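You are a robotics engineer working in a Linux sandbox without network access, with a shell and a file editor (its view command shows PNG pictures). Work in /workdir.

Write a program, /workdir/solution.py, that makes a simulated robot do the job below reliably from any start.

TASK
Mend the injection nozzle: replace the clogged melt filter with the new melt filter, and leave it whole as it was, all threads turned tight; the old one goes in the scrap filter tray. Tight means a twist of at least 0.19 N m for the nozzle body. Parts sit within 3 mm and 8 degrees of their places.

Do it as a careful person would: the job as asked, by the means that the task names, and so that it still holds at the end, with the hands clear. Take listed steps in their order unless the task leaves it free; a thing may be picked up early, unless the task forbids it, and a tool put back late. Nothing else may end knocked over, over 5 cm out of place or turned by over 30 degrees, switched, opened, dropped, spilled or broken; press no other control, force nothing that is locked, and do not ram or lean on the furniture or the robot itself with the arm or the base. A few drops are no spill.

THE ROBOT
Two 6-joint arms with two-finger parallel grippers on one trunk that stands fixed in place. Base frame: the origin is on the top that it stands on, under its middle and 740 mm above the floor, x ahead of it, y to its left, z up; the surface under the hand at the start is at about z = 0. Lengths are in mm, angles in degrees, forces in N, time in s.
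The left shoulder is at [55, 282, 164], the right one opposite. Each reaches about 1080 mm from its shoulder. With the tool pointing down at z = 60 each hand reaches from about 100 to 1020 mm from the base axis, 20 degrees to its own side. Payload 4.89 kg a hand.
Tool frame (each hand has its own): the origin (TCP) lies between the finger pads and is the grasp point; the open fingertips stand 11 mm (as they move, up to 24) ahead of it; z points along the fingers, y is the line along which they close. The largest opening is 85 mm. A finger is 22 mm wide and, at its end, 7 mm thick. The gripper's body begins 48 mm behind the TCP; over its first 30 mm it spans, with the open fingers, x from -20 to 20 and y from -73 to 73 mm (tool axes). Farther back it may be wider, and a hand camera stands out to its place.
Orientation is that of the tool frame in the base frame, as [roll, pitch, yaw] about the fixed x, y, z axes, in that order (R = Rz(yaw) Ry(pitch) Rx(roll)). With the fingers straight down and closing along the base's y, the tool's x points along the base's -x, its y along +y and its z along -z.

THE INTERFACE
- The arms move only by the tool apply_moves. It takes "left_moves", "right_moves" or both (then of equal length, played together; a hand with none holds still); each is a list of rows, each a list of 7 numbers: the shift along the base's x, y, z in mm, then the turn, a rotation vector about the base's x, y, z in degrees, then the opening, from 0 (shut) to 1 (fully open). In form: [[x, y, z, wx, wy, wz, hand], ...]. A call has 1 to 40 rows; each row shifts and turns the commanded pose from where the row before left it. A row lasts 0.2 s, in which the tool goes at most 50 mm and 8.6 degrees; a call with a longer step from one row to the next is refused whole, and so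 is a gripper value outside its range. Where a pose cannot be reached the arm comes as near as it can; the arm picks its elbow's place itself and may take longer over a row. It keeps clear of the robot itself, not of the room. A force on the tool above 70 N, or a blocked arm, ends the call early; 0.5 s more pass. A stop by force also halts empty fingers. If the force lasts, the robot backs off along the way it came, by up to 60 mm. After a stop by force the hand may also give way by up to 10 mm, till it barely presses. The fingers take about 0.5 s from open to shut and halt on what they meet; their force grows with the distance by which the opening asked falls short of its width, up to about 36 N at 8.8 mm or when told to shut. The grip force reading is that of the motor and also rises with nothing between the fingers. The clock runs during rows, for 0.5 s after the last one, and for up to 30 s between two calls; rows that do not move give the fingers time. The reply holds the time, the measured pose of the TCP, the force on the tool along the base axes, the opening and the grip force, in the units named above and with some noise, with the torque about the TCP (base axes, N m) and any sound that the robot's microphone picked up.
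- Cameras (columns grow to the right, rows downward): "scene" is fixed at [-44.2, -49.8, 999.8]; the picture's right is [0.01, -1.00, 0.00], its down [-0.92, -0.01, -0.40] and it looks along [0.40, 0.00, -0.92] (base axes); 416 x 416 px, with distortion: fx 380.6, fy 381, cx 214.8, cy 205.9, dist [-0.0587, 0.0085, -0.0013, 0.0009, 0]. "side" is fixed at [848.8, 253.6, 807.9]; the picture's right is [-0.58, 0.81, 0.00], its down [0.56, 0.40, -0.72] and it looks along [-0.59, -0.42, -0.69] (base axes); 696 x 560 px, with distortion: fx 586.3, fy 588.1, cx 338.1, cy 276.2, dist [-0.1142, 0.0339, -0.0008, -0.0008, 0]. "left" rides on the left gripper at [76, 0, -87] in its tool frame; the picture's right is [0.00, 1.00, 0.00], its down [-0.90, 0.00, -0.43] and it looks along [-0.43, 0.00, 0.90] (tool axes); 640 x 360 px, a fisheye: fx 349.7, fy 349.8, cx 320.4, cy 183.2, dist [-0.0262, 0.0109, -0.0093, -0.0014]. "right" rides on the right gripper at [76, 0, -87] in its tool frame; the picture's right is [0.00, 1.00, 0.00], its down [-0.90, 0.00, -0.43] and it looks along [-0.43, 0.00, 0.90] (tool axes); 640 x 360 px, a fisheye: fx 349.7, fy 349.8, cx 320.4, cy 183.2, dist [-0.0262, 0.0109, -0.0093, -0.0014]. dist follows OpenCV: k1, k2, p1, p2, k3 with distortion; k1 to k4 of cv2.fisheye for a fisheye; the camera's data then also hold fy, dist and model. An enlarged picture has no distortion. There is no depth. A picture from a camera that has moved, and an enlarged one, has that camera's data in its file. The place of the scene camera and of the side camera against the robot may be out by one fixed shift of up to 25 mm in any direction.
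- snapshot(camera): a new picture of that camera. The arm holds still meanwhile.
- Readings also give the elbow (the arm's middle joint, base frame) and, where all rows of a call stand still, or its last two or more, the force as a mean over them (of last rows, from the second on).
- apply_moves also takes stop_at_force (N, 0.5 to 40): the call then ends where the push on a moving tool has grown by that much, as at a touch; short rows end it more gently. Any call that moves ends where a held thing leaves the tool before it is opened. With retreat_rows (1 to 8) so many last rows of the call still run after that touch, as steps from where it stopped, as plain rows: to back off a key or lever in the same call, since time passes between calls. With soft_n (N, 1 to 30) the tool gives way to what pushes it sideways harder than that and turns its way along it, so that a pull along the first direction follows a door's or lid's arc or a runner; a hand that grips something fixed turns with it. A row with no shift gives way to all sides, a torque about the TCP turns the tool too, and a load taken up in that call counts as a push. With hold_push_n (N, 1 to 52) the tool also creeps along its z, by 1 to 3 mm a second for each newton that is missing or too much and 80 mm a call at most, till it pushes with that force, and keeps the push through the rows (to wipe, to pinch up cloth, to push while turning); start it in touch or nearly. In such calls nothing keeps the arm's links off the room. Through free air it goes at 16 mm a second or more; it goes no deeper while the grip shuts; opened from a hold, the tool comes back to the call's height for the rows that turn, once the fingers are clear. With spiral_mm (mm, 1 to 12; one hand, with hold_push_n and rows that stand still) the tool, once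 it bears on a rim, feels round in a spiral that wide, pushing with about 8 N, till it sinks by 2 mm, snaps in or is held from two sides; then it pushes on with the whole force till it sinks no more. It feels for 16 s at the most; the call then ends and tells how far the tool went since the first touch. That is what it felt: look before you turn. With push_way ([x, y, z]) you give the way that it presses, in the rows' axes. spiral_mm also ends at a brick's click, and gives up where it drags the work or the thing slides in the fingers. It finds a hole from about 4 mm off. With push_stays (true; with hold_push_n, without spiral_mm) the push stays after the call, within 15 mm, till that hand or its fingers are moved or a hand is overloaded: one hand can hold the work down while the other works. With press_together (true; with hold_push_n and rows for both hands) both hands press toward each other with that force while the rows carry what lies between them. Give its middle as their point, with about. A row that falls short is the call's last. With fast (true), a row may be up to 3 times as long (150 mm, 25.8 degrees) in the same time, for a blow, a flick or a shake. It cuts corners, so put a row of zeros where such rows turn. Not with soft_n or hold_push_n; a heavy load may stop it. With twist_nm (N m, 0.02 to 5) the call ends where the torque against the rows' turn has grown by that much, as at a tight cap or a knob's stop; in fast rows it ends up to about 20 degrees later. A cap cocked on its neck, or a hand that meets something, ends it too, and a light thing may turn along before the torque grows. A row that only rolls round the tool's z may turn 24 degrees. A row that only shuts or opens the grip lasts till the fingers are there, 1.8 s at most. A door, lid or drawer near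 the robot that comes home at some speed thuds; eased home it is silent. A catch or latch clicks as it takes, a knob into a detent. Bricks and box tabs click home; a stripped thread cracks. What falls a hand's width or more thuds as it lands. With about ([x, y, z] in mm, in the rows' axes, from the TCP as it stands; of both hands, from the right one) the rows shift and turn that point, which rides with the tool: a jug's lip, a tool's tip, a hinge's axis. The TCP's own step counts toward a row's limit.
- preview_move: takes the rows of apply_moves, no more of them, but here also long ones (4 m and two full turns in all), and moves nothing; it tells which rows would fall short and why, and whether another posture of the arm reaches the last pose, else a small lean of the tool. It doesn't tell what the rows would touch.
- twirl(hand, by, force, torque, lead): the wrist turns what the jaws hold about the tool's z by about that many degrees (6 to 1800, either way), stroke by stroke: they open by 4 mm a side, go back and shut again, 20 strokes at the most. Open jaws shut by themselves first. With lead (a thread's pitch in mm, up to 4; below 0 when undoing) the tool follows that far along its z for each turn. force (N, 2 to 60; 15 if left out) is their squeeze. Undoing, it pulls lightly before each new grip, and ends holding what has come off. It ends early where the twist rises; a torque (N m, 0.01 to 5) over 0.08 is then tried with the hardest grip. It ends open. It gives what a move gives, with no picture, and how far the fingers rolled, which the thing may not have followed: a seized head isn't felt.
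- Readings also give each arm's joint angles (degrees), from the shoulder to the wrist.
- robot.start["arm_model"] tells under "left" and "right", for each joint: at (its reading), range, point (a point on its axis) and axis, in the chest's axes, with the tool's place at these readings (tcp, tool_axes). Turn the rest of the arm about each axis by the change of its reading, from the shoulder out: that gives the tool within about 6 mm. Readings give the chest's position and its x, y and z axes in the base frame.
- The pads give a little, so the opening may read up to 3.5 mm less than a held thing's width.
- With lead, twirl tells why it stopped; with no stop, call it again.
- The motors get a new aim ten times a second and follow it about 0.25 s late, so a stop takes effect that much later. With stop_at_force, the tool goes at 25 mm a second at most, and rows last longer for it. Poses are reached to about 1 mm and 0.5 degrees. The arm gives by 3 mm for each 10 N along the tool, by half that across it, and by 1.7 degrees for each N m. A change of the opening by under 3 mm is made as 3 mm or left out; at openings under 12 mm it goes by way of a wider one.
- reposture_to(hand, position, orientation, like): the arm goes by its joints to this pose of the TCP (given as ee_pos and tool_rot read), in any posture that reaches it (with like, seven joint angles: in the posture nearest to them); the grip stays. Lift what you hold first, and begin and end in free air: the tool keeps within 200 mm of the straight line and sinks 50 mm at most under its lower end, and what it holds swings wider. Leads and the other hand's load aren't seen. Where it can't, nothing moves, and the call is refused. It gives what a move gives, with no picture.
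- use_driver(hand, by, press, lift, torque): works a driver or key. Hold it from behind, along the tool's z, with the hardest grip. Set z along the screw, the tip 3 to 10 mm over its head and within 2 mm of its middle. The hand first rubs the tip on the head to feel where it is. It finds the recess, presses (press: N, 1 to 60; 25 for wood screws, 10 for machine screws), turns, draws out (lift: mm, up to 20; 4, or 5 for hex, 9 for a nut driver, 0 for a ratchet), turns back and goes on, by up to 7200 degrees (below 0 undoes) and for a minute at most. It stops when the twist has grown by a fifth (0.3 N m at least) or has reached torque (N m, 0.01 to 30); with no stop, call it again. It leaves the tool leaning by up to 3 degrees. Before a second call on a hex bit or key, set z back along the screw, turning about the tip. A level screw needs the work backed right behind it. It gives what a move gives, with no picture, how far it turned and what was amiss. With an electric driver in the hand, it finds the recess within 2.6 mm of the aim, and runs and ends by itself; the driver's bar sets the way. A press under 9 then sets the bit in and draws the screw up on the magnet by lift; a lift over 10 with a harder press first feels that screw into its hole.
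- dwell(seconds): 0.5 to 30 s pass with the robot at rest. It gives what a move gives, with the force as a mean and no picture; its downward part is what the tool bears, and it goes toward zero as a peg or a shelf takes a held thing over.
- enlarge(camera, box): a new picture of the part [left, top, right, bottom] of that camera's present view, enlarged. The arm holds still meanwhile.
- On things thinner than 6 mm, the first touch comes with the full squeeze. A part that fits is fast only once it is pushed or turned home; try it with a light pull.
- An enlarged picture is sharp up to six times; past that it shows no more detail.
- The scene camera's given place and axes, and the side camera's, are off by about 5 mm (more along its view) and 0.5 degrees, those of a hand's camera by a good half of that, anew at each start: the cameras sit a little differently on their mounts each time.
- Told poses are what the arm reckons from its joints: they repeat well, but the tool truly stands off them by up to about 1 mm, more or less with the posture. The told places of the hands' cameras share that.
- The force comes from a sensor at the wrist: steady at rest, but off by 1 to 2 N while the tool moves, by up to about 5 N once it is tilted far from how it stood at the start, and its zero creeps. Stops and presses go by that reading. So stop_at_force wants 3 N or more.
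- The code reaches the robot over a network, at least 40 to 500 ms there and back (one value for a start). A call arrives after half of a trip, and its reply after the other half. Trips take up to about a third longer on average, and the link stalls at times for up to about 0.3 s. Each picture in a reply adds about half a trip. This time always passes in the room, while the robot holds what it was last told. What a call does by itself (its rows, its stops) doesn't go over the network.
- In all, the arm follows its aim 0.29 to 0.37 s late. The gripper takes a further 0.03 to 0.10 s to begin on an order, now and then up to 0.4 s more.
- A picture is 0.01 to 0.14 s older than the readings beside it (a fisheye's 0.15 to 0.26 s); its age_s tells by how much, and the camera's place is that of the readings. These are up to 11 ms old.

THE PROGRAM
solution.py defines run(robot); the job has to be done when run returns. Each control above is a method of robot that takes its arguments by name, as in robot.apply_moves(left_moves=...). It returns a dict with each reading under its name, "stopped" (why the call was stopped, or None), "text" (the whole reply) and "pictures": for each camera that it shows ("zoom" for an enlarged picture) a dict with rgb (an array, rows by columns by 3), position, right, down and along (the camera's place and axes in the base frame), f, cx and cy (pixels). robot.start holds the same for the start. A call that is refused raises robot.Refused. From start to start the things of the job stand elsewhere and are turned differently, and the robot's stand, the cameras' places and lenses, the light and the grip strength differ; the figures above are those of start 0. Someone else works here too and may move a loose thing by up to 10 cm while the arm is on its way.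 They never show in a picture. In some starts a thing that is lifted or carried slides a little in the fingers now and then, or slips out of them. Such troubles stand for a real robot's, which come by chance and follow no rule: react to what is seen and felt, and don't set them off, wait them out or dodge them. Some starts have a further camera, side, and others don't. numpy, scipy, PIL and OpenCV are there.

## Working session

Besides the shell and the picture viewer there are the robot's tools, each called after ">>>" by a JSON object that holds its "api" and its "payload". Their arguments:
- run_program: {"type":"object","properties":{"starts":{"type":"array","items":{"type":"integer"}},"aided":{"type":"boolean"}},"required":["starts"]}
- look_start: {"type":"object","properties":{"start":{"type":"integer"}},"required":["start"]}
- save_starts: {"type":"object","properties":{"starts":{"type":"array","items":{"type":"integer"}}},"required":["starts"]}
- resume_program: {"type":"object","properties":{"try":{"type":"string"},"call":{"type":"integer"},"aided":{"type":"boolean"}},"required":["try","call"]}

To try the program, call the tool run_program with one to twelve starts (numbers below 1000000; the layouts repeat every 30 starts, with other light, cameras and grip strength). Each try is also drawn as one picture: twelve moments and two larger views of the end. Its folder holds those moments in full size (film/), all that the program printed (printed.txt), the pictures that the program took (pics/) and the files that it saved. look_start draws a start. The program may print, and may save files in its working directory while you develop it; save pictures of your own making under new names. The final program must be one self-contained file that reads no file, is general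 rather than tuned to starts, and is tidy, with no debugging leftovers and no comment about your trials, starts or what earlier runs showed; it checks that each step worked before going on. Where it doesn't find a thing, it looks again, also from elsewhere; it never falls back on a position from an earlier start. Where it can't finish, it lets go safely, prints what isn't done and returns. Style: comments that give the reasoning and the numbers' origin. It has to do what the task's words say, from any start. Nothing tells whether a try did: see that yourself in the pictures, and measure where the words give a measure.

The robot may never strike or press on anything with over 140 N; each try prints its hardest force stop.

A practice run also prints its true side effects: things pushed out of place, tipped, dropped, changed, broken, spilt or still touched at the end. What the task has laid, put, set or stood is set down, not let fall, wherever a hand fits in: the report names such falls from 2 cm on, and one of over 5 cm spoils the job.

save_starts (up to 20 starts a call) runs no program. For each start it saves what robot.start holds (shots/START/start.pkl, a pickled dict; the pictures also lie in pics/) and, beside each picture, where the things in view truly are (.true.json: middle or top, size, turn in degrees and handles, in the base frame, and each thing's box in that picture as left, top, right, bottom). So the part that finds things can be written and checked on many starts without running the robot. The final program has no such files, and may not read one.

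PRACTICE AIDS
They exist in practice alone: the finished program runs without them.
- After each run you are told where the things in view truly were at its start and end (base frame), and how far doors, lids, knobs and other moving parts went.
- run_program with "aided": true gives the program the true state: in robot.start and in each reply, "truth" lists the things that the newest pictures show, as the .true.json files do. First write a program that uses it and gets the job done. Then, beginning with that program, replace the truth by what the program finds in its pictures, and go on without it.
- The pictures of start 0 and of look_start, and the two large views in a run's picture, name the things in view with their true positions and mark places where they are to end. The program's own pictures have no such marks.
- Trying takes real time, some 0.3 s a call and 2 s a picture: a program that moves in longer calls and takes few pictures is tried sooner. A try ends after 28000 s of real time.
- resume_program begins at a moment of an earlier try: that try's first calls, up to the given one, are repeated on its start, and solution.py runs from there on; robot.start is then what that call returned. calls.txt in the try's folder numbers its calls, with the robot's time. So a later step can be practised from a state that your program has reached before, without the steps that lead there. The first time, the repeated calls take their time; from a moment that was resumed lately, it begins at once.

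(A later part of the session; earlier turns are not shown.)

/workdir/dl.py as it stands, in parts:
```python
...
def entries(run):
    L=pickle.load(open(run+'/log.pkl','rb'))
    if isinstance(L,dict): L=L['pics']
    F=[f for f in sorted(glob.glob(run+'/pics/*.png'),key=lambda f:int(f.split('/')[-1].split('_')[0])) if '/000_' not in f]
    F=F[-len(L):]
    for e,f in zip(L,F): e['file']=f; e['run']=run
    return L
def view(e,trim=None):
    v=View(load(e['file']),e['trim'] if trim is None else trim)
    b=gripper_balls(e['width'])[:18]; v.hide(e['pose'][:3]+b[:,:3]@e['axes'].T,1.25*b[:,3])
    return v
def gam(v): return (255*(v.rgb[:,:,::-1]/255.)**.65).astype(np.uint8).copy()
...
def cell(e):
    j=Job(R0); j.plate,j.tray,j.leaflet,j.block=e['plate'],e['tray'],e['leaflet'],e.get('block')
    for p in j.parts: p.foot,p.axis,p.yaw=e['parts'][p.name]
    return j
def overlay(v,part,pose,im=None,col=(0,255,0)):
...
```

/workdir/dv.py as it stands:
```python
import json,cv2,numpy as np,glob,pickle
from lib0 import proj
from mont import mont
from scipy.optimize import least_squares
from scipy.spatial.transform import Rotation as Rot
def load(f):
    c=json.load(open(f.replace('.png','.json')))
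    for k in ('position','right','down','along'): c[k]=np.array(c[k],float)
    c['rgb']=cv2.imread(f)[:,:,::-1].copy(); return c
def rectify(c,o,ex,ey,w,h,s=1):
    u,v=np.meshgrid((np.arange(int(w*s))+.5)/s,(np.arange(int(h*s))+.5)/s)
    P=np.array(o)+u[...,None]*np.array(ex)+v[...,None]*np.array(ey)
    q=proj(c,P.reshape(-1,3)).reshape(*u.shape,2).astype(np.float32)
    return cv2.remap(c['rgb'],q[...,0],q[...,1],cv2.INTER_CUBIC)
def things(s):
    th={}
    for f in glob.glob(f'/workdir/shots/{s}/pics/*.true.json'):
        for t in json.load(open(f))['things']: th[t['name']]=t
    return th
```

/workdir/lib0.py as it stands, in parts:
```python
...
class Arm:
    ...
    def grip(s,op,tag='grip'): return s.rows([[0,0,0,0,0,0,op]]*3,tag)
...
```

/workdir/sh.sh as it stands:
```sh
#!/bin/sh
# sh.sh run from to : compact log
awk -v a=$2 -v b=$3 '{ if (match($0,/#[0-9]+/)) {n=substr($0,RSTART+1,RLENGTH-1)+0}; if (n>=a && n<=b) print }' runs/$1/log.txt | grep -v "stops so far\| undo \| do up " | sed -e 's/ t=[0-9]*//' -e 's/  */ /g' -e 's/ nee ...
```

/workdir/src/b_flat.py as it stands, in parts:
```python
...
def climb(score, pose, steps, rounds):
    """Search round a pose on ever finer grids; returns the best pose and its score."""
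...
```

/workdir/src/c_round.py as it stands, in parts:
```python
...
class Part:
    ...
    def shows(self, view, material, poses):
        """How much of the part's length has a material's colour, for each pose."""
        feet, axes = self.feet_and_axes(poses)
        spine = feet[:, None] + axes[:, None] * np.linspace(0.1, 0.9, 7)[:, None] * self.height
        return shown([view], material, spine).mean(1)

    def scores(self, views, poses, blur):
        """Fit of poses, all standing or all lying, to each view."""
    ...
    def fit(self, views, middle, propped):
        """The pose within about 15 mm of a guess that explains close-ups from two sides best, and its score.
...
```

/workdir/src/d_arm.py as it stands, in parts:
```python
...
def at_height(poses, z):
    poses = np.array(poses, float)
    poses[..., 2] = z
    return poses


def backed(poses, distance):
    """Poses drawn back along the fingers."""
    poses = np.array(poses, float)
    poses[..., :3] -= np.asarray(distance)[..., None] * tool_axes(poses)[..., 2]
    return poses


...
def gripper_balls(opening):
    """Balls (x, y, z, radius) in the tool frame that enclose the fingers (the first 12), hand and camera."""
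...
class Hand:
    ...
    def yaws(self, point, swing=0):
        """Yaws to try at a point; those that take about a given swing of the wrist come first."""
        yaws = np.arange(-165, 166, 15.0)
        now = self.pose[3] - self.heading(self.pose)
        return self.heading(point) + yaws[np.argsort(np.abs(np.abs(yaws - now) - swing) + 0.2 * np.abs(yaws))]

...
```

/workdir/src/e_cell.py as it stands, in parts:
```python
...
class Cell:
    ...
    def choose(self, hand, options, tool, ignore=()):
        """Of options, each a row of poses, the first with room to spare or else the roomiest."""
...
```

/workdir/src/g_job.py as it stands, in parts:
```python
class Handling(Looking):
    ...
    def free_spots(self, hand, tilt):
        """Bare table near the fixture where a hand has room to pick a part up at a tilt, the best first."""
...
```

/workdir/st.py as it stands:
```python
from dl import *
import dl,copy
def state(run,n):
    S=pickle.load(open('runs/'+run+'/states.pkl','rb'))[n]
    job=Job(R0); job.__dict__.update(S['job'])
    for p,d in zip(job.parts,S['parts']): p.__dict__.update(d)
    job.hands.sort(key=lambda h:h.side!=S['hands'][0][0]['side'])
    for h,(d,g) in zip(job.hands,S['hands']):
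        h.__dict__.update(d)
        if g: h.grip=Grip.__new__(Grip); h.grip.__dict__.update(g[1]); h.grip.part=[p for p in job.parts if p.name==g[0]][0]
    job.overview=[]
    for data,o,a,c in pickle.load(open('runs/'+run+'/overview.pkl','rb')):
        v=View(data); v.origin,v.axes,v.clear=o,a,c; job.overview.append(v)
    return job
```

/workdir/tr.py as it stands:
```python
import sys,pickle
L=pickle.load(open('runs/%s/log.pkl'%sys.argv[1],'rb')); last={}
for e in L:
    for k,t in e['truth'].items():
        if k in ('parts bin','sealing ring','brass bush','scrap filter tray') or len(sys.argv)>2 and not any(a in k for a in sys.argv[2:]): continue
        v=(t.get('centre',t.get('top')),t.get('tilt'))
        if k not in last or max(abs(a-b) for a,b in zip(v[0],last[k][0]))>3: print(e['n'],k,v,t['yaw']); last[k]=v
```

View /workdir/v/a.png

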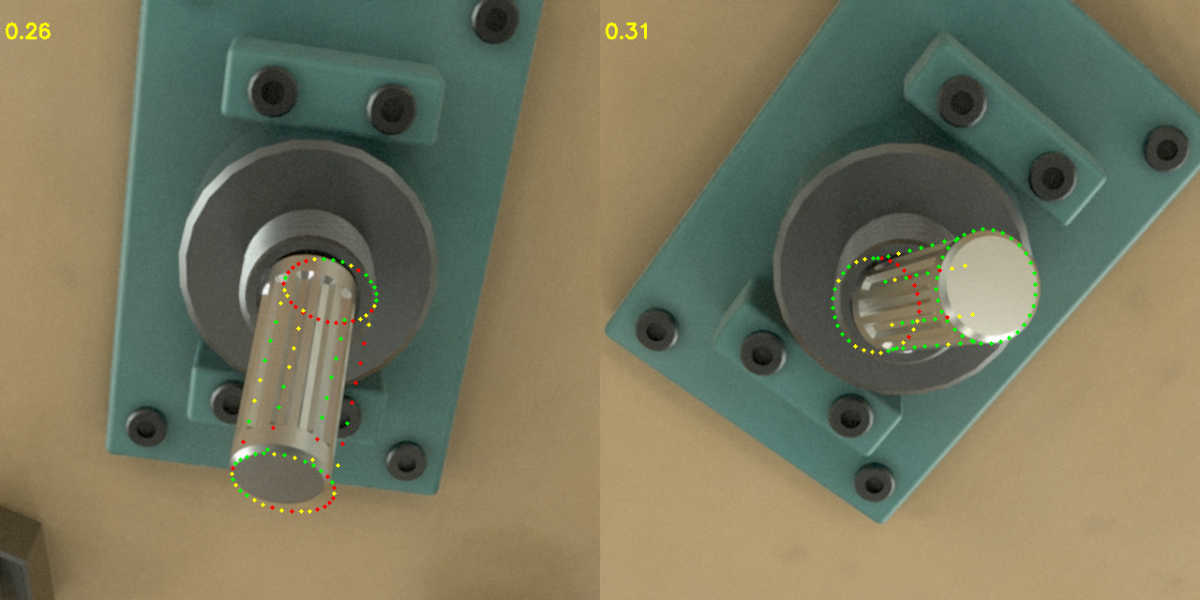

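```bash
cd /workdir && cat > t17.py <<'E'
from dl import *
import time
L=entries('runs/043_start67')
E=[e for e in L if 150<e['n']<=158]
V=[view(e) for e in E if e['name']=='enlarge']
j=cell(E[-1]); p=j.new
p.side_on=p.upright
pose=np.array([851,199,75,90+0,59.])
for step, blur in ((2.5, 1.6), (1.5, 1.0), (0.8, 0.5), (0.8, 0.5), (0.4, 0.3)):
    pose, s = climb(lambda poses: p.scores(V, poses, blur).mean(0), pose, np.array([1, 1, 1, 2,2]) * step, 1); print(pose,s)
print(p.scores(V,pose[None],.3).T,[p.shows(v,'foreign',pose[None]) for v in V])
t=time.time();print(p.fit(V,np.array([*j.plate[:2],65]),True),time.time()-t)
E
python3 t17.py; ./sh.sh 043_start71 170 300 | head -70
```

```text
[853.5 204.   77.5 100.   69. ] 0.39222682089285804
[855. 204.  76. 106.  69.] 0.3693263934359759
[855.  204.   76.  109.2  69. ] 0.3063360644396803
[855.  204.   76.  109.2  69. ] 0.3063360644396803
[854.6 204.   76.8 109.2  69.8] 0.2872945765446181
[[0.03 0.54]] [array([0.34], dtype=float32), array([0.97], dtype=float32)]
(array([853.5 , 186.11,  46.9 ,   0.  ,  90.  ]), np.float64(0.2104982488295611)) 6.633913516998291
#171 took new filter 17.90 [0.1 0.5 0.1 0.2 0.1] [ 1.1 -1.4 0.8]
#172 lifted new filter [ 0.9 -0.8 -1.4] 17.90 None
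#174 LETGO new filter [898.8 176.3 72.2] 0.00
#174 FAILED fit_new_filter the new filter left the fingers
#186 leaflet [576.5 278. 73.8] tray [960.4 -21. 101.2] block [856.7 387.7 90. ] TRUE [582, 279, 133] yaw 76 tilt 0
#186 candidates [925.4 216. 9. 45. 0. 0.3] [775.4 39. 23. 0. 90. 0.2] [802.4 381. 23. 0. 90. 0.2]
#193 found new filter [927.6 211.5 8.5 233.2 -0.8] 0.51 TRUE [926, 213, 9] yaw -37 tilt 90
#193 burnt 0.00
#199 took new filter 17.70 [0. 0.4 0.9 0.3 0. ] [ 0.5 -1.4 1.1]
#200 lifted new filter [-1.2 -1.6 -1.5] 17.70 None
#214 leaflet [576.5 278. 73.8] tray [960.4 -21. 101.2] block [856.7 387.7 90. ] TRUE [582, 279, 133] yaw 76 tilt 0
#214 candidates [790.4 291. 9. 270. 0. 0.4] [835.4 -9. 23. 0. 90. 0.3] [640.4 123. 9. 30. 0. 0.2]
#220 found new filter [792. 293. 8.9 91.4 -1.6] 0.50 TRUE [792, 294, 9] yaw 0 tilt 90
#220 burnt 0.00
#226 took new filter 17.70 [-0. -0.3 0.1 0.2 0. ] [-0.2 1. -0.6]
#227 lifted new filter [ 0. 2.4 -2.5] 17.70 None
#227 parking new filter [ 782.7 -19.3 35.3 -113.4 -45. ]
#231 lowered new filter 1.52 [ 783.2 -19. 35.8 -113.4 -45. ] [2.6 0.9 0.9] 17.70 True
#234 measured new filter [775.1 -38.3 0. ] 0.52 off [-0.9 -2.6 0. ] TRUE [776, -35, 23] yaw 10 tilt 180
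#238 measured new filter [776.3 -36.2 0. ] 0.51 off [1.2 2.1 0. ] TRUE [776, -35, 23] yaw 10 tilt 180
#241 took new filter 17.70 [-0.5 -0.3 0.5 -0. 0.5] [ 0.8 -0.5 0.7]
#242 lifted new filter [ 0.6 -1.1 -1.4] 17.70 None
#246 lowered new filter 14.50 [850.3 188.5 100. -96.8 0.2] [-0.3 0.5 -0.1] 17.70 True
 #247 apply_moves ['the left tool went since the first touch: [-0.9, 0.1, -14.4]']
 #247 STOP stopped in row 10 (left hand): it sank and bears again, or is held from two sides; the commanded pose is now the measured one
#247 spiral -0.10 [-1.3 0.1 -0.1 0. -0.3] [ 1.2 -0.8 0.8]
#250 measured new filter [850.3 188.6 42. ] 0.64 off [-0.1 -0.4 0. ] TRUE [850, 190, 65] yaw 27 tilt 180
#250 STEP screw_on_body
#254 measured nozzle body [925.4 293.4 0. ] 0.69 off [-0.2 0. 0. ] TRUE [925, 294, 45] yaw 132 tilt 0
#254 hexagon 42.50 0.59 was 43.50 TRUE [925, 294, 45] yaw 132 tilt 0
#259 took nozzle body 34.80 [ 0.6 0.2 0.1 -0.3 0.1] [ 2.1 -1.4 1.2]
#260 lifted nozzle body [ 0.6 -1.1 -0.6] 34.30 None
#264 lowered nozzle body 26.50 [850.5 188.9 135.6 103.2 -0.1] [ 1.1 -0.7 -2.1] 34.30 True
#264 FAILED screw_on_body the nozzle body does not go home
#266 lifted nozzle body [ 0.7 -1. -4.8] 34.30 None
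#266 parking nozzle body [790.5 293.8 64.1 105.6 0.1]
#269 lowered nozzle body 16.70 [789.9 293.3 79.8 105.6 0.2] [ 1.7 -1.2 -1.5] 34.30 True
#269 FAILED screw_on_body something is in the way under the nozzle body
#271 lifted nozzle body [ 1. 0. -4.3] 34.30 None
#271 parking nozzle body [805.4 -21.2 64.1 83.3 0.1]
#274 lowered nozzle body 16.20 [806. -22.5 79.3 83.3 -0.1] [ 1.6 -1.1 -1.4] 34.30 True
#274 FAILED screw_on_body something is in the way under the nozzle body
#276 lifted nozzle body [ 0.7 -0.2 -5.2] 34.30 None
#276 parking nozzle body [925.5 323.8 64.1 107.5 0.1]
#279 lowered nozzle body 16.10 [925. 324.1 79.2 107.4 0.2] [ 1.7 -1.6 -2.3] 34.30 True
#279 FAILED screw_on_body something is in the way under the nozzle body
#281 lifted nozzle body [ 0.3 0.1 -4.9] 34.30 None
#281 parking nozzle body [670.4 8.8 64.1 81.5 0.1]
#284 lowered nozzle body 18.90 [670.8 9.1 82. 81.6 -0.2] [ 0.5 -0.3 -3. ] 34.30 True
#284 FAILED screw_on_body something is in the way under the nozzle body
#286 lifted nozzle body [-0.4 -1.2 -5. ] 34.30 None
#286 parking nozzle body [745.5 188.8 64.1 97. 0.1]
#288 FAILED screw_on_body the left arm did not get where it was sent (it fell short)
#290 lifted nozzle body [ 1.3 -1.2 -5.7] 34.30 None
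#290 parking nozzle body [745.5 188.8 64.1 97. 0.1]
#292 FAILED screw_on_body the left arm did not get where it was sent (it fell short)
#294 lifted nozzle body [ 1.4 -0.6 -5.1] 34.30 None
#294 parking nozzle body [745.5 188.8 64.1 97. 0.1]
#296 FAILED screw_on_body the left arm did not get where it was sent (it fell short)
END calls 299 real 909 cpu 117 MB 316
```

```bash
cd /workdir && ./sh.sh 043_start72 165 257 | grep -v "leaflet\|burnt" | head -36; python3 tr.py 043_start72 "new melt filter" "nozzle body" | tail -8; echo; ./sh.sh 043_start73 112 190 | grep -v "leaflet\|burnt" | head -30; python3 tr.py 043_start73 "new melt filter" scrap | tail -8
```

```text
#165 measured new filter [833.2 258.3 0. ] 0.53 off [ 0. -0.2 0. ] TRUE [834, 259, 23] yaw 36 tilt 0
#168 took new filter 17.60 [-0.2 -0.2 0.3 -0.1 0.3] [ 0.3 -0.1 0.3]
#169 lifted new filter [ 0. -0.3 -2. ] 17.60 None
#171 LETGO new filter kept
#176 lowered new filter 7.20 [752.5 187.5 92.5 -52.5 -0.5] [ 1.1 -0.4 0.2] 17.60 True
 #177 apply_moves ['the left tool went since the first touch: [-0.7, 0.2, -1.7]']
 #177 STOP stopped in row 10 (left hand): it sank and bears again, or is held from two sides; the commanded pose is now the measured one
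#177 spiral 5.74 [ 2.3 -2.5 5.7 0.3 -2.4] [0.4 0. 0.2]
 #178 apply_moves ['the left tool went since the first touch: [-1.1, -0.5, -0.3]']
 #178 STOP stopped in row 10 (left hand): it sank and bears again, or is held from two sides; the commanded pose is now the measured one
#178 spiral 5.47 [ 1.2 -3. 5.4 0.2 -3.2] [ 1.7 -0.1 0.6]
#181 measured new filter [745. 194.7 42. ] 0.24 off [-4.6 4.8 0. ] TRUE [816, 126, 9] yaw -73 tilt 90
#181 FAILED fit_new_filter the new filter did not stay where it was put
#188 found new filter [748.6 190.4 51.6 26.6 3.2] 0.15 TRUE [816, 126, 9] yaw -73 tilt 90
#197 candidates [812.6 109. 23. 0. 90. 0.2] [923.6 52. 23. 0. 90. 0.2] [587.6 309.9 23. 0. 90. 0.2]
#203 found new filter [815.5 125.8 7.2 17.8 3.2] 0.41 TRUE [816, 126, 9] yaw -73 tilt 90
#210 FAILED fit_new_filter the new filter is not where it was
#220 candidates [929.6 15.9 23. 0. 90. 0.2] [812.6 109. 23. 0. 90. 0.2] [968.6 303.9 23. 0. 90. 0.2]
#227 found new filter [948.2 1.4 21.3 0. 90. ] 0.02 TRUE [816, 126, 9] yaw -73 tilt 90
#233 found new filter [815.5 126.2 9.9 12.8 10.8] 0.30 TRUE [816, 126, 9] yaw -73 tilt 90
#240 FAILED fit_new_filter the new filter is not where it was
#250 candidates [812.6 109. 23. 0. 90. 0.3] [929.6 15.9 23. 0. 90. 0.2] [968.6 303.9 23. 0. 90. 0.2]
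#256 found new filter [815.9 126.2 9.5 16.8 2.6] 0.39 TRUE [816, 126, 9] yaw -73 tilt 90
#256 FAILED fit_new_filter neither hand reaches the new filter
#256 FAILED fit_new_filter neither hand reaches the new filter
#256 FAILED fit_new_filter neither hand reaches the new filter
#256 FAILED fit_new_filter neither hand reaches the new filter
#256 FAILED fit_new_filter neither hand reaches the new filter
END calls 257 real 710 cpu 103 MB 316
3 new melt filter ([834.0, 259.0, 23.0], 0) 36.0
3 nozzle body ([750.0, 190.0, 85.0], 0) 90.0
95 nozzle body ([750.0, 190.0, 91.0], 0) 96.0
115 nozzle body ([840.0, 100.0, 45.0], 0) 103.0
181 new melt filter ([816.0, 126.0, 9.0], 90) -73.0

#114 took new filter 17.60 [ 0.4 0. 0. -0.1 0.1] [-0.4 -0.1 0.6]
#115 lifted new filter [ 0.2 -0.1 -0.9] 17.60 None
#117 LETGO new filter [899.3 188.7 57.5] 0.00
#117 FAILED fit_new_filter the new filter left the fingers
#129 candidates [948.9 103.7 9. 15. 0. 0.2] [864.9 157.7 41. 0. 90. 0.2] [864.9 217.7 41. 0. 90. 0.2]
#135 found new filter [948.5 99.1 13.2 20. -3.5] 0.54 TRUE [948, 102, 9] yaw -71 tilt 90
#142 FAILED fit_new_filter the new filter is not where it was
#153 candidates [948.9 100.7 9. 15. 0. 0.2] [987.9 -7.3 23. 0. 90. 0.2] [864.9 157.7 41. 0. 90. 0.2]
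#159 found new filter [949.9 95.7 12.9 20.6 -4.6] 0.55 TRUE [949, 100, 9] yaw -71 tilt 90
#167 FAILED fit_new_filter the new filter is not where it was
#177 candidates [987.9 -7.3 23. 0. 90. 0.2] [948.9 100.7 9. 15. 0. 0.2] [963.9 64.7 23. 0. 90. 0.2]
#183 found new filter [991.4 -23.1 20.4 0. 90. ] 0.21 TRUE [949, 100, 9] yaw -71 tilt 90
#189 found new filter [950.4 95.2 16.2 198.4 -0.2] 0.46 TRUE [949, 100, 9] yaw -71 tilt 90
#189 FAILED fit_new_filter neither hand reaches the new filter
#189 FAILED fit_new_filter neither hand reaches the new filter
#189 FAILED fit_new_filter neither hand reaches the new filter
#189 FAILED fit_new_filter neither hand reaches the new filter
#189 FAILED fit_new_filter neither hand reaches the new filter
END calls 190 real 574 cpu 79 MB 319
3 new melt filter ([949.0, 191.0, 23.0], 0) 92.0
3 scrap ([1003.0, 43.0, 4.0], None) 110.0
123 new melt filter ([948.0, 102.0, 9.0], 90) -71.0
147 scrap ([1006.0, 38.0, 4.0], None) 110.0
```

```bash
cd /workdir && sed -n '/^#135 /,/^#142 /p;/^#159 /,/^#167 /p' runs/043_start73/log.txt | cut -c1-220; ./sh.sh 043_start75 176 222 t| grep -v "leaflet\|burnt" | tail -22; ./sh.sh 043_start78 118 190 | grep -v "burnt" | head -30; python3 tr.py 043_start78 "clogged melt filter" scrap "nozzle body" "heater band"| tail -22
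```

```text
#135 t=283 found new filter [948.5  99.1  13.2  20.   -3.5] 0.54   TRUE [948.0, 102.0, 9.0] yaw -71.0 tilt 90
#135 t=283 burnt 0.00
#136 t=292 travel left [933.3 140.7  73.8 110.   40. ] room 12.00 need 11.00 tries 0 wait 0 start 12.00
#142 t=302 FAILED fit_new_filter the new filter is not where it was
#159 t=340 found new filter [949.9  95.7  12.9  20.6  -4.6] 0.55   TRUE [949.0, 100.0, 9.0] yaw -71.0 tilt 90
#159 t=340 burnt 0.00
#160 t=349 travel left [934.3 137.1  73.8 -69.4 -40. ] room 11.28 need 11.00 tries 96 wait 0 start 12.00
#167 t=369 FAILED fit_new_filter the new filter is not where it was
#191 candidates [881.6 100.7 9. 0. 0. 0.3] [725.6 346.7 9. 330. 0. 0.2] [752.6 109.7 23. 0. 90. 0.2]
#191 travel left [874.3 123.8 146.9 107.5 10. ] room 12.00
#194 travel left [ 870.4 79.1 146.9 -117.5 10. ] room 12.00
#198 found new filter [885. 97.4 4.6 189.2 1.5] 0.39 TRUE [856, 92, 23] yaw 145 tilt 0
#199 travel right [894. 41.5 65.9 -80.8 50. ] room 12.00
#199 travel left [530. 286. 440. 0. 0.] room 12.00
#208 took new filter 45.90 [ 0.4 -0.3 0.8 -0.3 0. ] [-1.2 -0.5 1. ]
#209 lifted new filter [-1.4 -0.6 -0.3] 45.90 None
#209 FAILED fit_new_filter there is no room for the right arm
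#211 lifted new filter [-1.4 -0.5 0. ] 45.90 None
#211 FAILED fit_new_filter there is no room for the right arm
#213 lifted new filter [-1.2 -0.3 -0.2] 45.90 None
#213 FAILED fit_new_filter there is no room for the right arm
#215 lifted new filter [-1.5 -0.3 -0.3] 45.90 None
#215 FAILED fit_new_filter there is no room for the right arm
#217 lifted new filter [-1.2 -0.7 0.2] 45.90 None
#217 FAILED fit_new_filter there is no room for the right arm
#219 lifted new filter [-1.4 -0.5 0.2] 45.90 None
#219 FAILED fit_new_filter there is no room for the right arm
#221 lifted new filter [-1.2 -0.8 0.1] 45.90 None
#221 FAILED fit_new_filter there is no room for the right arm
END calls 225 real 764 cpu 117 MB 316
#119 took clogged filter 18.00 [ 0.3 -0.1 0.1 -0.1 -0.2] [2. 2.3 0.9]
#120 lifted clogged filter [ 0.9 0.5 -1.7] 18.00 None
#122 LETGO clogged filter [106.6 92.1 56.5] 0.00
#122 FAILED scrap_old_filter the clogged filter left the fingers
#133 leaflet [366.5 -3.5 275. ] tray [ 67.3 176.7 116.2] block [ 189.8 -237.1 90. ] TRUE [366, -1, 133] yaw -85 tilt 0
#133 candidates [ 79.8 103.2 9. 180. 0. 0.1]
#139 found clogged filter [104.4 90.9 13.7 0. 90. ] 0.18 TRUE [106, 92, 23] yaw -45 tilt 0
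#142 candidates [106.8 91.2 23. 0. 90. 0.4]
#148 found clogged filter [106.4 90.8 22.7 0. 90. ] 0.59 TRUE [106, 92, 23] yaw -45 tilt 0
#152 measured clogged filter [105.7 91.8 0. ] 0.56 off [-0.8 1. 0. ] TRUE [106, 92, 23] yaw -45 tilt 0
#156 took clogged filter 17.70 [ 0.4 -0.5 0.3 0.2 -0.2] [ 1.7 -1.2 0.4]
#157 lifted clogged filter [ 1.6 -1. -1.4] 17.70 None
#160 tray [ 62.3 184.2 120. ] 0.41 known [ 67.3 176.7 116.2] 0.43 TRUE [62, 183, 4] yaw -62 tilt None
#162 lowered clogged filter -0.20 [ 67.4 176.2 47.1 -55.1 39.9] [ 2. -1. 0.8] 17.70 True
#165 measured clogged filter [ 66.4 176.5 4. ] 0.67 off [-0.6 -0.2 0. ] TRUE [67, 176, 27] yaw -42 tilt 0
#165 STEP fit_new_filter
#169 measured new filter [ 193.6 -137.3 0. ] 0.50 off [-0.2 0.4 0. ] TRUE [194, -137, 23] yaw 80 tilt 0
#172 took new filter 17.70 [-0.6 0.3 -0.6 0.1 -0.2] [ 0.3 -0.1 0.6]
#173 lifted new filter [ 0.8 0.1 -1.2] 17.70 None
#178 lowered new filter -0.00 [199.9 -40.3 84.4 -57.1 -0.1] [ 0.5 -0.2 0.9] 17.70 True
#181 measured new filter [199.6 -40.7 42. ] 0.58 off [-0.2 0.1 0. ] TRUE [200, -40, 65] yaw 87 tilt 0
#181 STEP screw_on_body
#188 FAILED screw_on_body the nozzle body is not where it was
3 heater band ([197.0, -40.0, 78.0], 0) -90.0
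3 nozzle body ([200.0, -40.0, 85.0], 0) -90.0
3 scrap ([66.0, 177.0, 4.0], None) -62.0
65 heater band ([121.0, 65.0, 16.0], 0) -100.0
98 nozzle body ([167.0, 158.0, 19.0], 94) 25.0
98 clogged melt filter ([200.0, -40.0, 65.0], 0) -90.0
127 clogged melt filter ([106.0, 92.0, 23.0], 0) -45.0
160 scrap ([62.0, 183.0, 4.0], None) -62.0
160 clogged melt filter ([67.0, 177.0, 72.0], 0) -42.0
165 clogged melt filter ([67.0, 176.0, 27.0], 0) -42.0
246 nozzle body ([96.0, -116.0, 19.0], 94) -24.0
246 scrap ([49.0, 181.0, 4.0], None) -66.0
246 clogged melt filter ([150.0, 274.0, 9.0], 90) -113.0
276 nozzle body ([92.0, -121.0, 45.0], 0) -58.0
294 nozzle body ([200.0, -40.0, 91.0], 0) -98.0
326 nozzle body ([200.0, -40.0, 85.0], 0) -94.0
339 heater band ([69.0, 55.0, 16.0], 0) -100.0
372 heater band ([197.0, -40.0, 78.0], 0) -85.0
```

```bash
cd /workdir && ./sh.sh 043_start78 93 118 | cut -c1-140; ./sh.sh 043_start78 181 250 t | grep -v "burnt" | cut -c1-140| head -50;  ./sh.sh 043_start78 326 345 | cut -c1-140
```

```text
 #93 apply_moves ['heard: thud']
#93 LETGO nozzle body [193.2 63.5 82.2] 0.00
#93 FAILED take_off_body the nozzle body left the fingers
#104 leaflet [366.5 -3.5 275. ] tray [ 67.3 176.7 116.2] block [ 189.8 -237.1 90. ] TRUE [366, -1, 133] yaw -85 tilt 0
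#104 candidates [169.8 157.2 17.5 120. 0. 0.4] [211.8 -13.8 63. 0. 90. 0.2] [211.8 -67.8 63. 0. 90. 0.1]
#110 found nozzle body [167.2 156.7 17.1 112.8 -3.8] 0.42 TRUE [167, 158, 19] yaw 25 tilt 94
#110 burnt 0.00
#110 STEP scrap_old_filter
#114 measured clogged filter [200.2 -40.6 42. ] 0.51 off [0.4 0.2 0. ] TRUE [200, -40, 65] yaw -90 tilt 0
#181 measured new filter [199.6 -40.7 42. ] 0.58 off [-0.2 0.1 0. ] TRUE [200, -40, 65] yaw 87 tilt 0
#181 STEP screw_on_body
#182 travel left [166.4 158.5 111.5 112.8 0. ] room 12.00
#188 FAILED screw_on_body the nozzle body is not where it was
#189 travel left [218.5 -46.5 300. 64.5 0. ] room 12.00
#192 travel left [218.5 -46.5 300. -55.5 0. ] room 12.00
#195 travel left [ 218.5 -46.5 300. -175.4 0. ] room 12.00
#198 leaflet [366.5 -3.5 275. ] tray [ 67.3 176.7 116.2] block [ 189.8 -237.1 90. ] TRUE [366, -1, 133] yaw -85 tilt 0
#198 candidates [166.8 157.2 17.5 105. 0. 0.3] [211.8 -13.8 63. 0. 90. 0.2] [172.8 127.2 17.5 300. 0. 0.2]
#198 travel left [ 166.8 157.2 157.5 -159.7 0. ] room 12.00
#201 travel left [166.8 157.2 157.5 -9.7 0. ] room 12.00
#204 found nozzle body [167.2 156.8 16.8 113. -4.8] 0.36 TRUE [167, 158, 19] yaw 25 tilt 94
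#205 travel left [166.4 158.6 111.5 -67. 0. ] room 12.00
#211 FAILED screw_on_body the nozzle body is not where it was
#212 travel left [218.5 -46.5 300. 64.5 0. ] room 12.00
#215 travel left [218.5 -46.5 300. -55.5 0. ] room 12.00
#218 travel left [ 218.5 -46.5 300. -175.4 0. ] room 12.00
#221 leaflet [366.5 -3.5 275. ] tray [ 67.3 176.7 116.2] block [ 189.8 -237.1 90. ] TRUE [366, -1, 133] yaw -85 tilt 0
#221 candidates [166.8 157.2 17.5 105. 0. 0.4] [211.8 -13.8 63. 0. 90. 0.2] [172.8 127.2 17.5 300. 0. 0.2]
#221 travel left [ 166.8 157.2 157.5 -159.7 0. ] room 12.00
#224 travel left [166.8 157.2 157.5 -9.7 0. ] room 12.00
#227 found nozzle body [167.2 156.8 16.5 112.8 -4.8] 0.41 TRUE [167, 158, 19] yaw 25 tilt 94
#228 travel left [166.4 158.6 111.5 112.8 0. ] room 12.00
#235 took nozzle body 34.30 [-0.6 -1. 1.2 0.1 0.2] [-2.8 -2.5 15.7]
#236 lifted nozzle body [ 0.7 -0.2 -4.7] 34.30 None
#236 travel left [ 94.8 -115.8 50. 63.2 -0.3] room 8.00
#236 travel right [ 487.1 -657.6 440. -45. 0. ] room 12.00
#243 travel left [218.5 -46.5 300. 64.5 0. ] room 11.92
#246 travel left [218.5 -46.5 300. -55.5 0. ] room 12.00
#249 travel left [ 218.5 -46.5 300. -175.4 0. ] room 12.00
#326 measured nozzle body [199.9 -40.5 40. ] 0.68 off [0.1 0.4 0. ] TRUE [200, -40, 85] yaw -94 tilt 0
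#326 hexagon 56.50 0.54 was 55.70 TRUE [200, -40, 85] yaw -94 tilt 0
#326 tight 0.31
#326 STEP slide_on_band
#330 measured heater band [123.8 63.4 0. ] 0.48 off [0.2 0. 0. ] TRUE [121, 65, 16] yaw -100 tilt 0
#330 terminal 169.00 0.84 was 170.00 TRUE [121, 65, 16] yaw -100 tilt 0
#333 took heater band 0.00 [-0.1 -0.1 -0.7 -0. 0. ] [ 0.5 -0.4 1.1]
#335 FAILED slide_on_band the heater band is not where it was
#345 leaflet [366.5 -3.5 275. ] tray [ 52.3 180.4 112.5] block [ 189.8 -237.1 90. ] TRUE [366, -1, 133] yaw -85 tilt 0
#345 candidates [73.8 52.2 16. 0. 90. 0.5] [ 58.8 220.2 16. 0. 90. 0.2] [ 19.8 -376.8 21.5 135. 0. 0.2]
```

```bash
cd /workdir && sed -n '/^#182 /,/^#188 /p;/^#205 /,/^#211 /p;/^#228 /,/^#243 /p' runs/043_start78/log.txt | cut -c1-260; sed -n '183,188p;229,242p' runs/043_start78/calls.txt | cut -c1-200; cat > t18.py <<'E'
from dl import *
L=entries('runs/043_start78')
E=[e for e in L if e['n'] in (201,204,227,246,330)]
print([(e['n'],e['name'],e['pose']) for e in E])
cv2.imwrite('v/a.png',np.hstack([cv2.resize(gam(view(e)),(int(400*view(e).rgb.shape[1]/view(e).rgb.shape[0]),400)) for e in E[1:2]+E[3:]]))
E
python3 t18.py
```

```text
#182 t=349 travel left [166.4 158.5 111.5 112.8   0. ] room 12.00 need 11.00 tries 0 wait 0 start 12.00
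#188 t=363 FAILED screw_on_body the nozzle body is not where it was
#205 t=398 travel left [166.4 158.6 111.5 -67.    0. ] room 12.00 need 11.00 tries 0 wait 0 start 12.00
#211 t=408 FAILED screw_on_body the nozzle body is not where it was
#228 t=448 travel left [166.4 158.6 111.5 112.8   0. ] room 12.00 need 11.00 tries 0 wait 0 start 12.00
#235 t=462 took nozzle body 34.30 [-0.6 -1.   1.2  0.1  0.2] [-2.8 -2.5 15.7]
#236 t=463 lifted nozzle body [ 0.7 -0.2 -4.7] 34.30 None
#236 t=463 travel left [  94.8 -115.8   50.    63.2   -0.3] room 8.00 need 7 tries 19 wait 2 start 2.53
#236 t=463 travel right [ 487.1 -657.6  440.   -45.     0. ] room 12.00 need 11.00 tries 0 wait 0 start 12.00
#243 t=480 travel left [218.5 -46.5 300.   64.5   0. ] room 11.92 need 10.92 tries 0 wait 0 start 11.92
183 348.9 s preview_move
184 354.6 s apply_moves
185 356.2 s apply_moves
186 358.7 s apply_moves
187 359.9 s apply_moves
188 362.6 s apply_moves
229 448.4 s preview_move
230 453.0 s apply_moves
231 454.5 s apply_moves
232 457.3 s apply_moves
233 458.6 s apply_moves
234 460.0 s apply_moves
235 462.0 s apply_moves
236 463.4 s apply_moves
237 463.9 s preview_move
238 467.0 s apply_moves
239 467.1 s preview_move
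240 472.2 s apply_moves
241 475.1 s apply_moves
242 476.8 s apply_moves
[(201, 'enlarge', array([ 166. ,  157.1,  157.3, -159.7,    0.1])), (204, 'enlarge', array([166. , 157.1, 157.5,  -9.8,   0.1])), (227, 'enlarge', array([166.4, 157.4, 157.8,  -9.7,   0.2])), (246, 'snapshot', array([218.7, -47. , 299.7,  64.7,   0. ])), (330, 'enlarge', array([124.3,  63.1, 102. , -10. ,   0. ]))]
```

View /workdir/v/a.png

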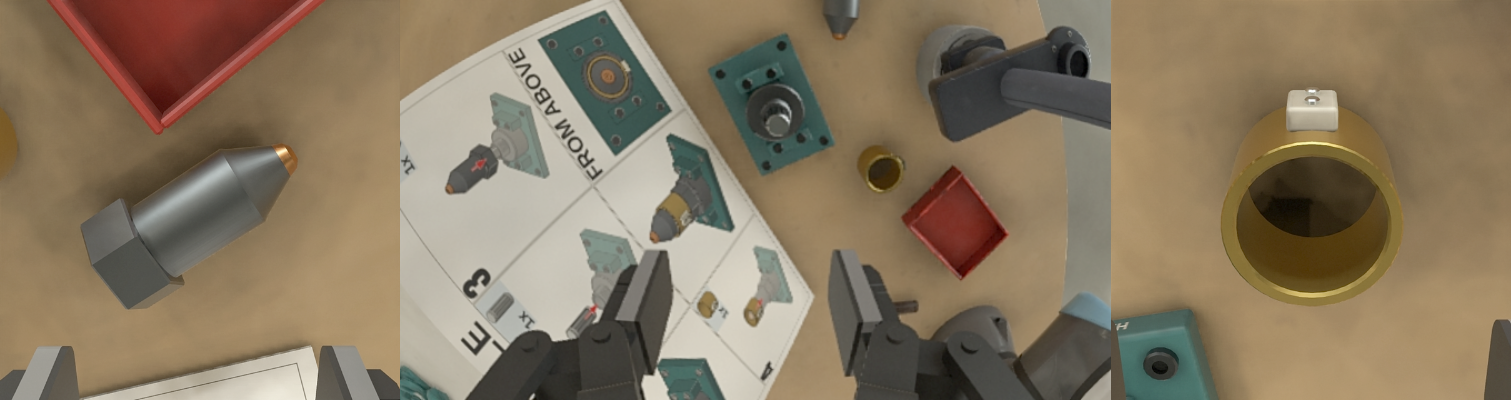

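```bash
cd /workdir && cat > t18.py <<'E'
from st import *
L=entries('runs/043_start73')
ims=[]
for n in (135,159,189):
    E=[e for e in L if n-4<=e['n']<=n and e['name']=='enlarge']
    V=[view(e) for e in E]; j=cell(E[-1]); p=j.new
    print([e['pose'] for e in E], j.tray)
    pose,s=p.fit(V,np.array([948.9,102,9]),False); print('flat',pose,s,p.scores(V,pose[None],.3).T)
    pose2,s=p.fit(V,np.array([948.9,102,9]),True); print('prop',pose2,s,p.scores(V,pose2[None],.3).T)
    if n==135: ims=[cv2.resize(overlay(v,p,q),(400,400)) for v in V for q in (pose,pose2)]
cv2.imwrite('v/a.png',np.hstack(ims))
j=state('043_start75',209); h=[h for h in j.hands if h.grip][0]
print(h.side,h.pose,h.grip.toward)
for t in j.hands:
  sp=j.free_spots(t,0); print(t.side,len(sp),sp[:3])
  down = np.array([(x, y, 30, yaw, h.pose[4]) for x, y, _ in sp for yaw in h.yaws((x, y))])
  raising = down * (1, 1, 1, 1, 0) + (0, 0, 0, h.grip.toward, 45)
  options = np.stack([at_height(down, 50), down, raising, backed(raising, 70)], 1)
  for o in (options,options[:,:2]):
    try: print(j.choose(h,o,gripper_balls(h.width+20))[1])
    except NoRoom as e: print(e)
E
python3 t18.py
```

```text
[array([931.1 , 119.6 , 146.7 , 138.42,  10.  ]), array([931.1 , 119.7 , 146.9 , 138.93,  10.  ])] [1002.36   40.24  108.75]
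flat [948.6  99.3  11.   19.2  -0.2] 0.5339646339416504 [[0.53 0.54]]
prop [948.5   99.1   13.5  199.5    3.68] 0.5376242399215698 [[0.55 0.54]]
[array([930.9 , 116.4 , 146.9 , 138.62,  10.2 ]), array([930.6, 116.9, 147.3, 138.7,   9.7])] [1004.86   35.24  108.75]
flat [949.8   95.9   11.7   20.    -1.52] 0.4960319995880127 [[0.5  0.51]]
prop [949.9  95.3  17.   21.4  -4.8] 0.5012952089309692 [[0.5 0.5]]
[array([931.5 , 116.8 , 147.4 , 138.18,  10.1 ]), array([930.3 , 117.6 , 147.1 , 138.18,  10.1 ])] [1004.86   35.24  108.75]
flat [949.3   96.8   12.5   22.    -2.64] 0.43277740478515625 [[0.43 0.48]]
prop [949.9   95.6   14.4   19.6   -2.16] 0.46712544560432434 [[0.48 0.47]]
right [886.8   88.3   41.4  -81.17  50.  ] -89.69358016589857
left 200 [[941.65 265.66   0.  ]
 [941.65 280.66   0.  ]
 [956.65 400.66   0.  ]]
[ 986.65  -94.34   30.   -123.48   50.  ]
[1016.65  -49.34   30.   -121.33   50.  ]
right 200 [[971.65 235.66   0.  ]
 [956.65 265.66   0.  ]
 [971.65 220.66   0.  ]]
there is no room for the right arm
[ 986.65   10.66   30.   -117.61   50.  ]
```

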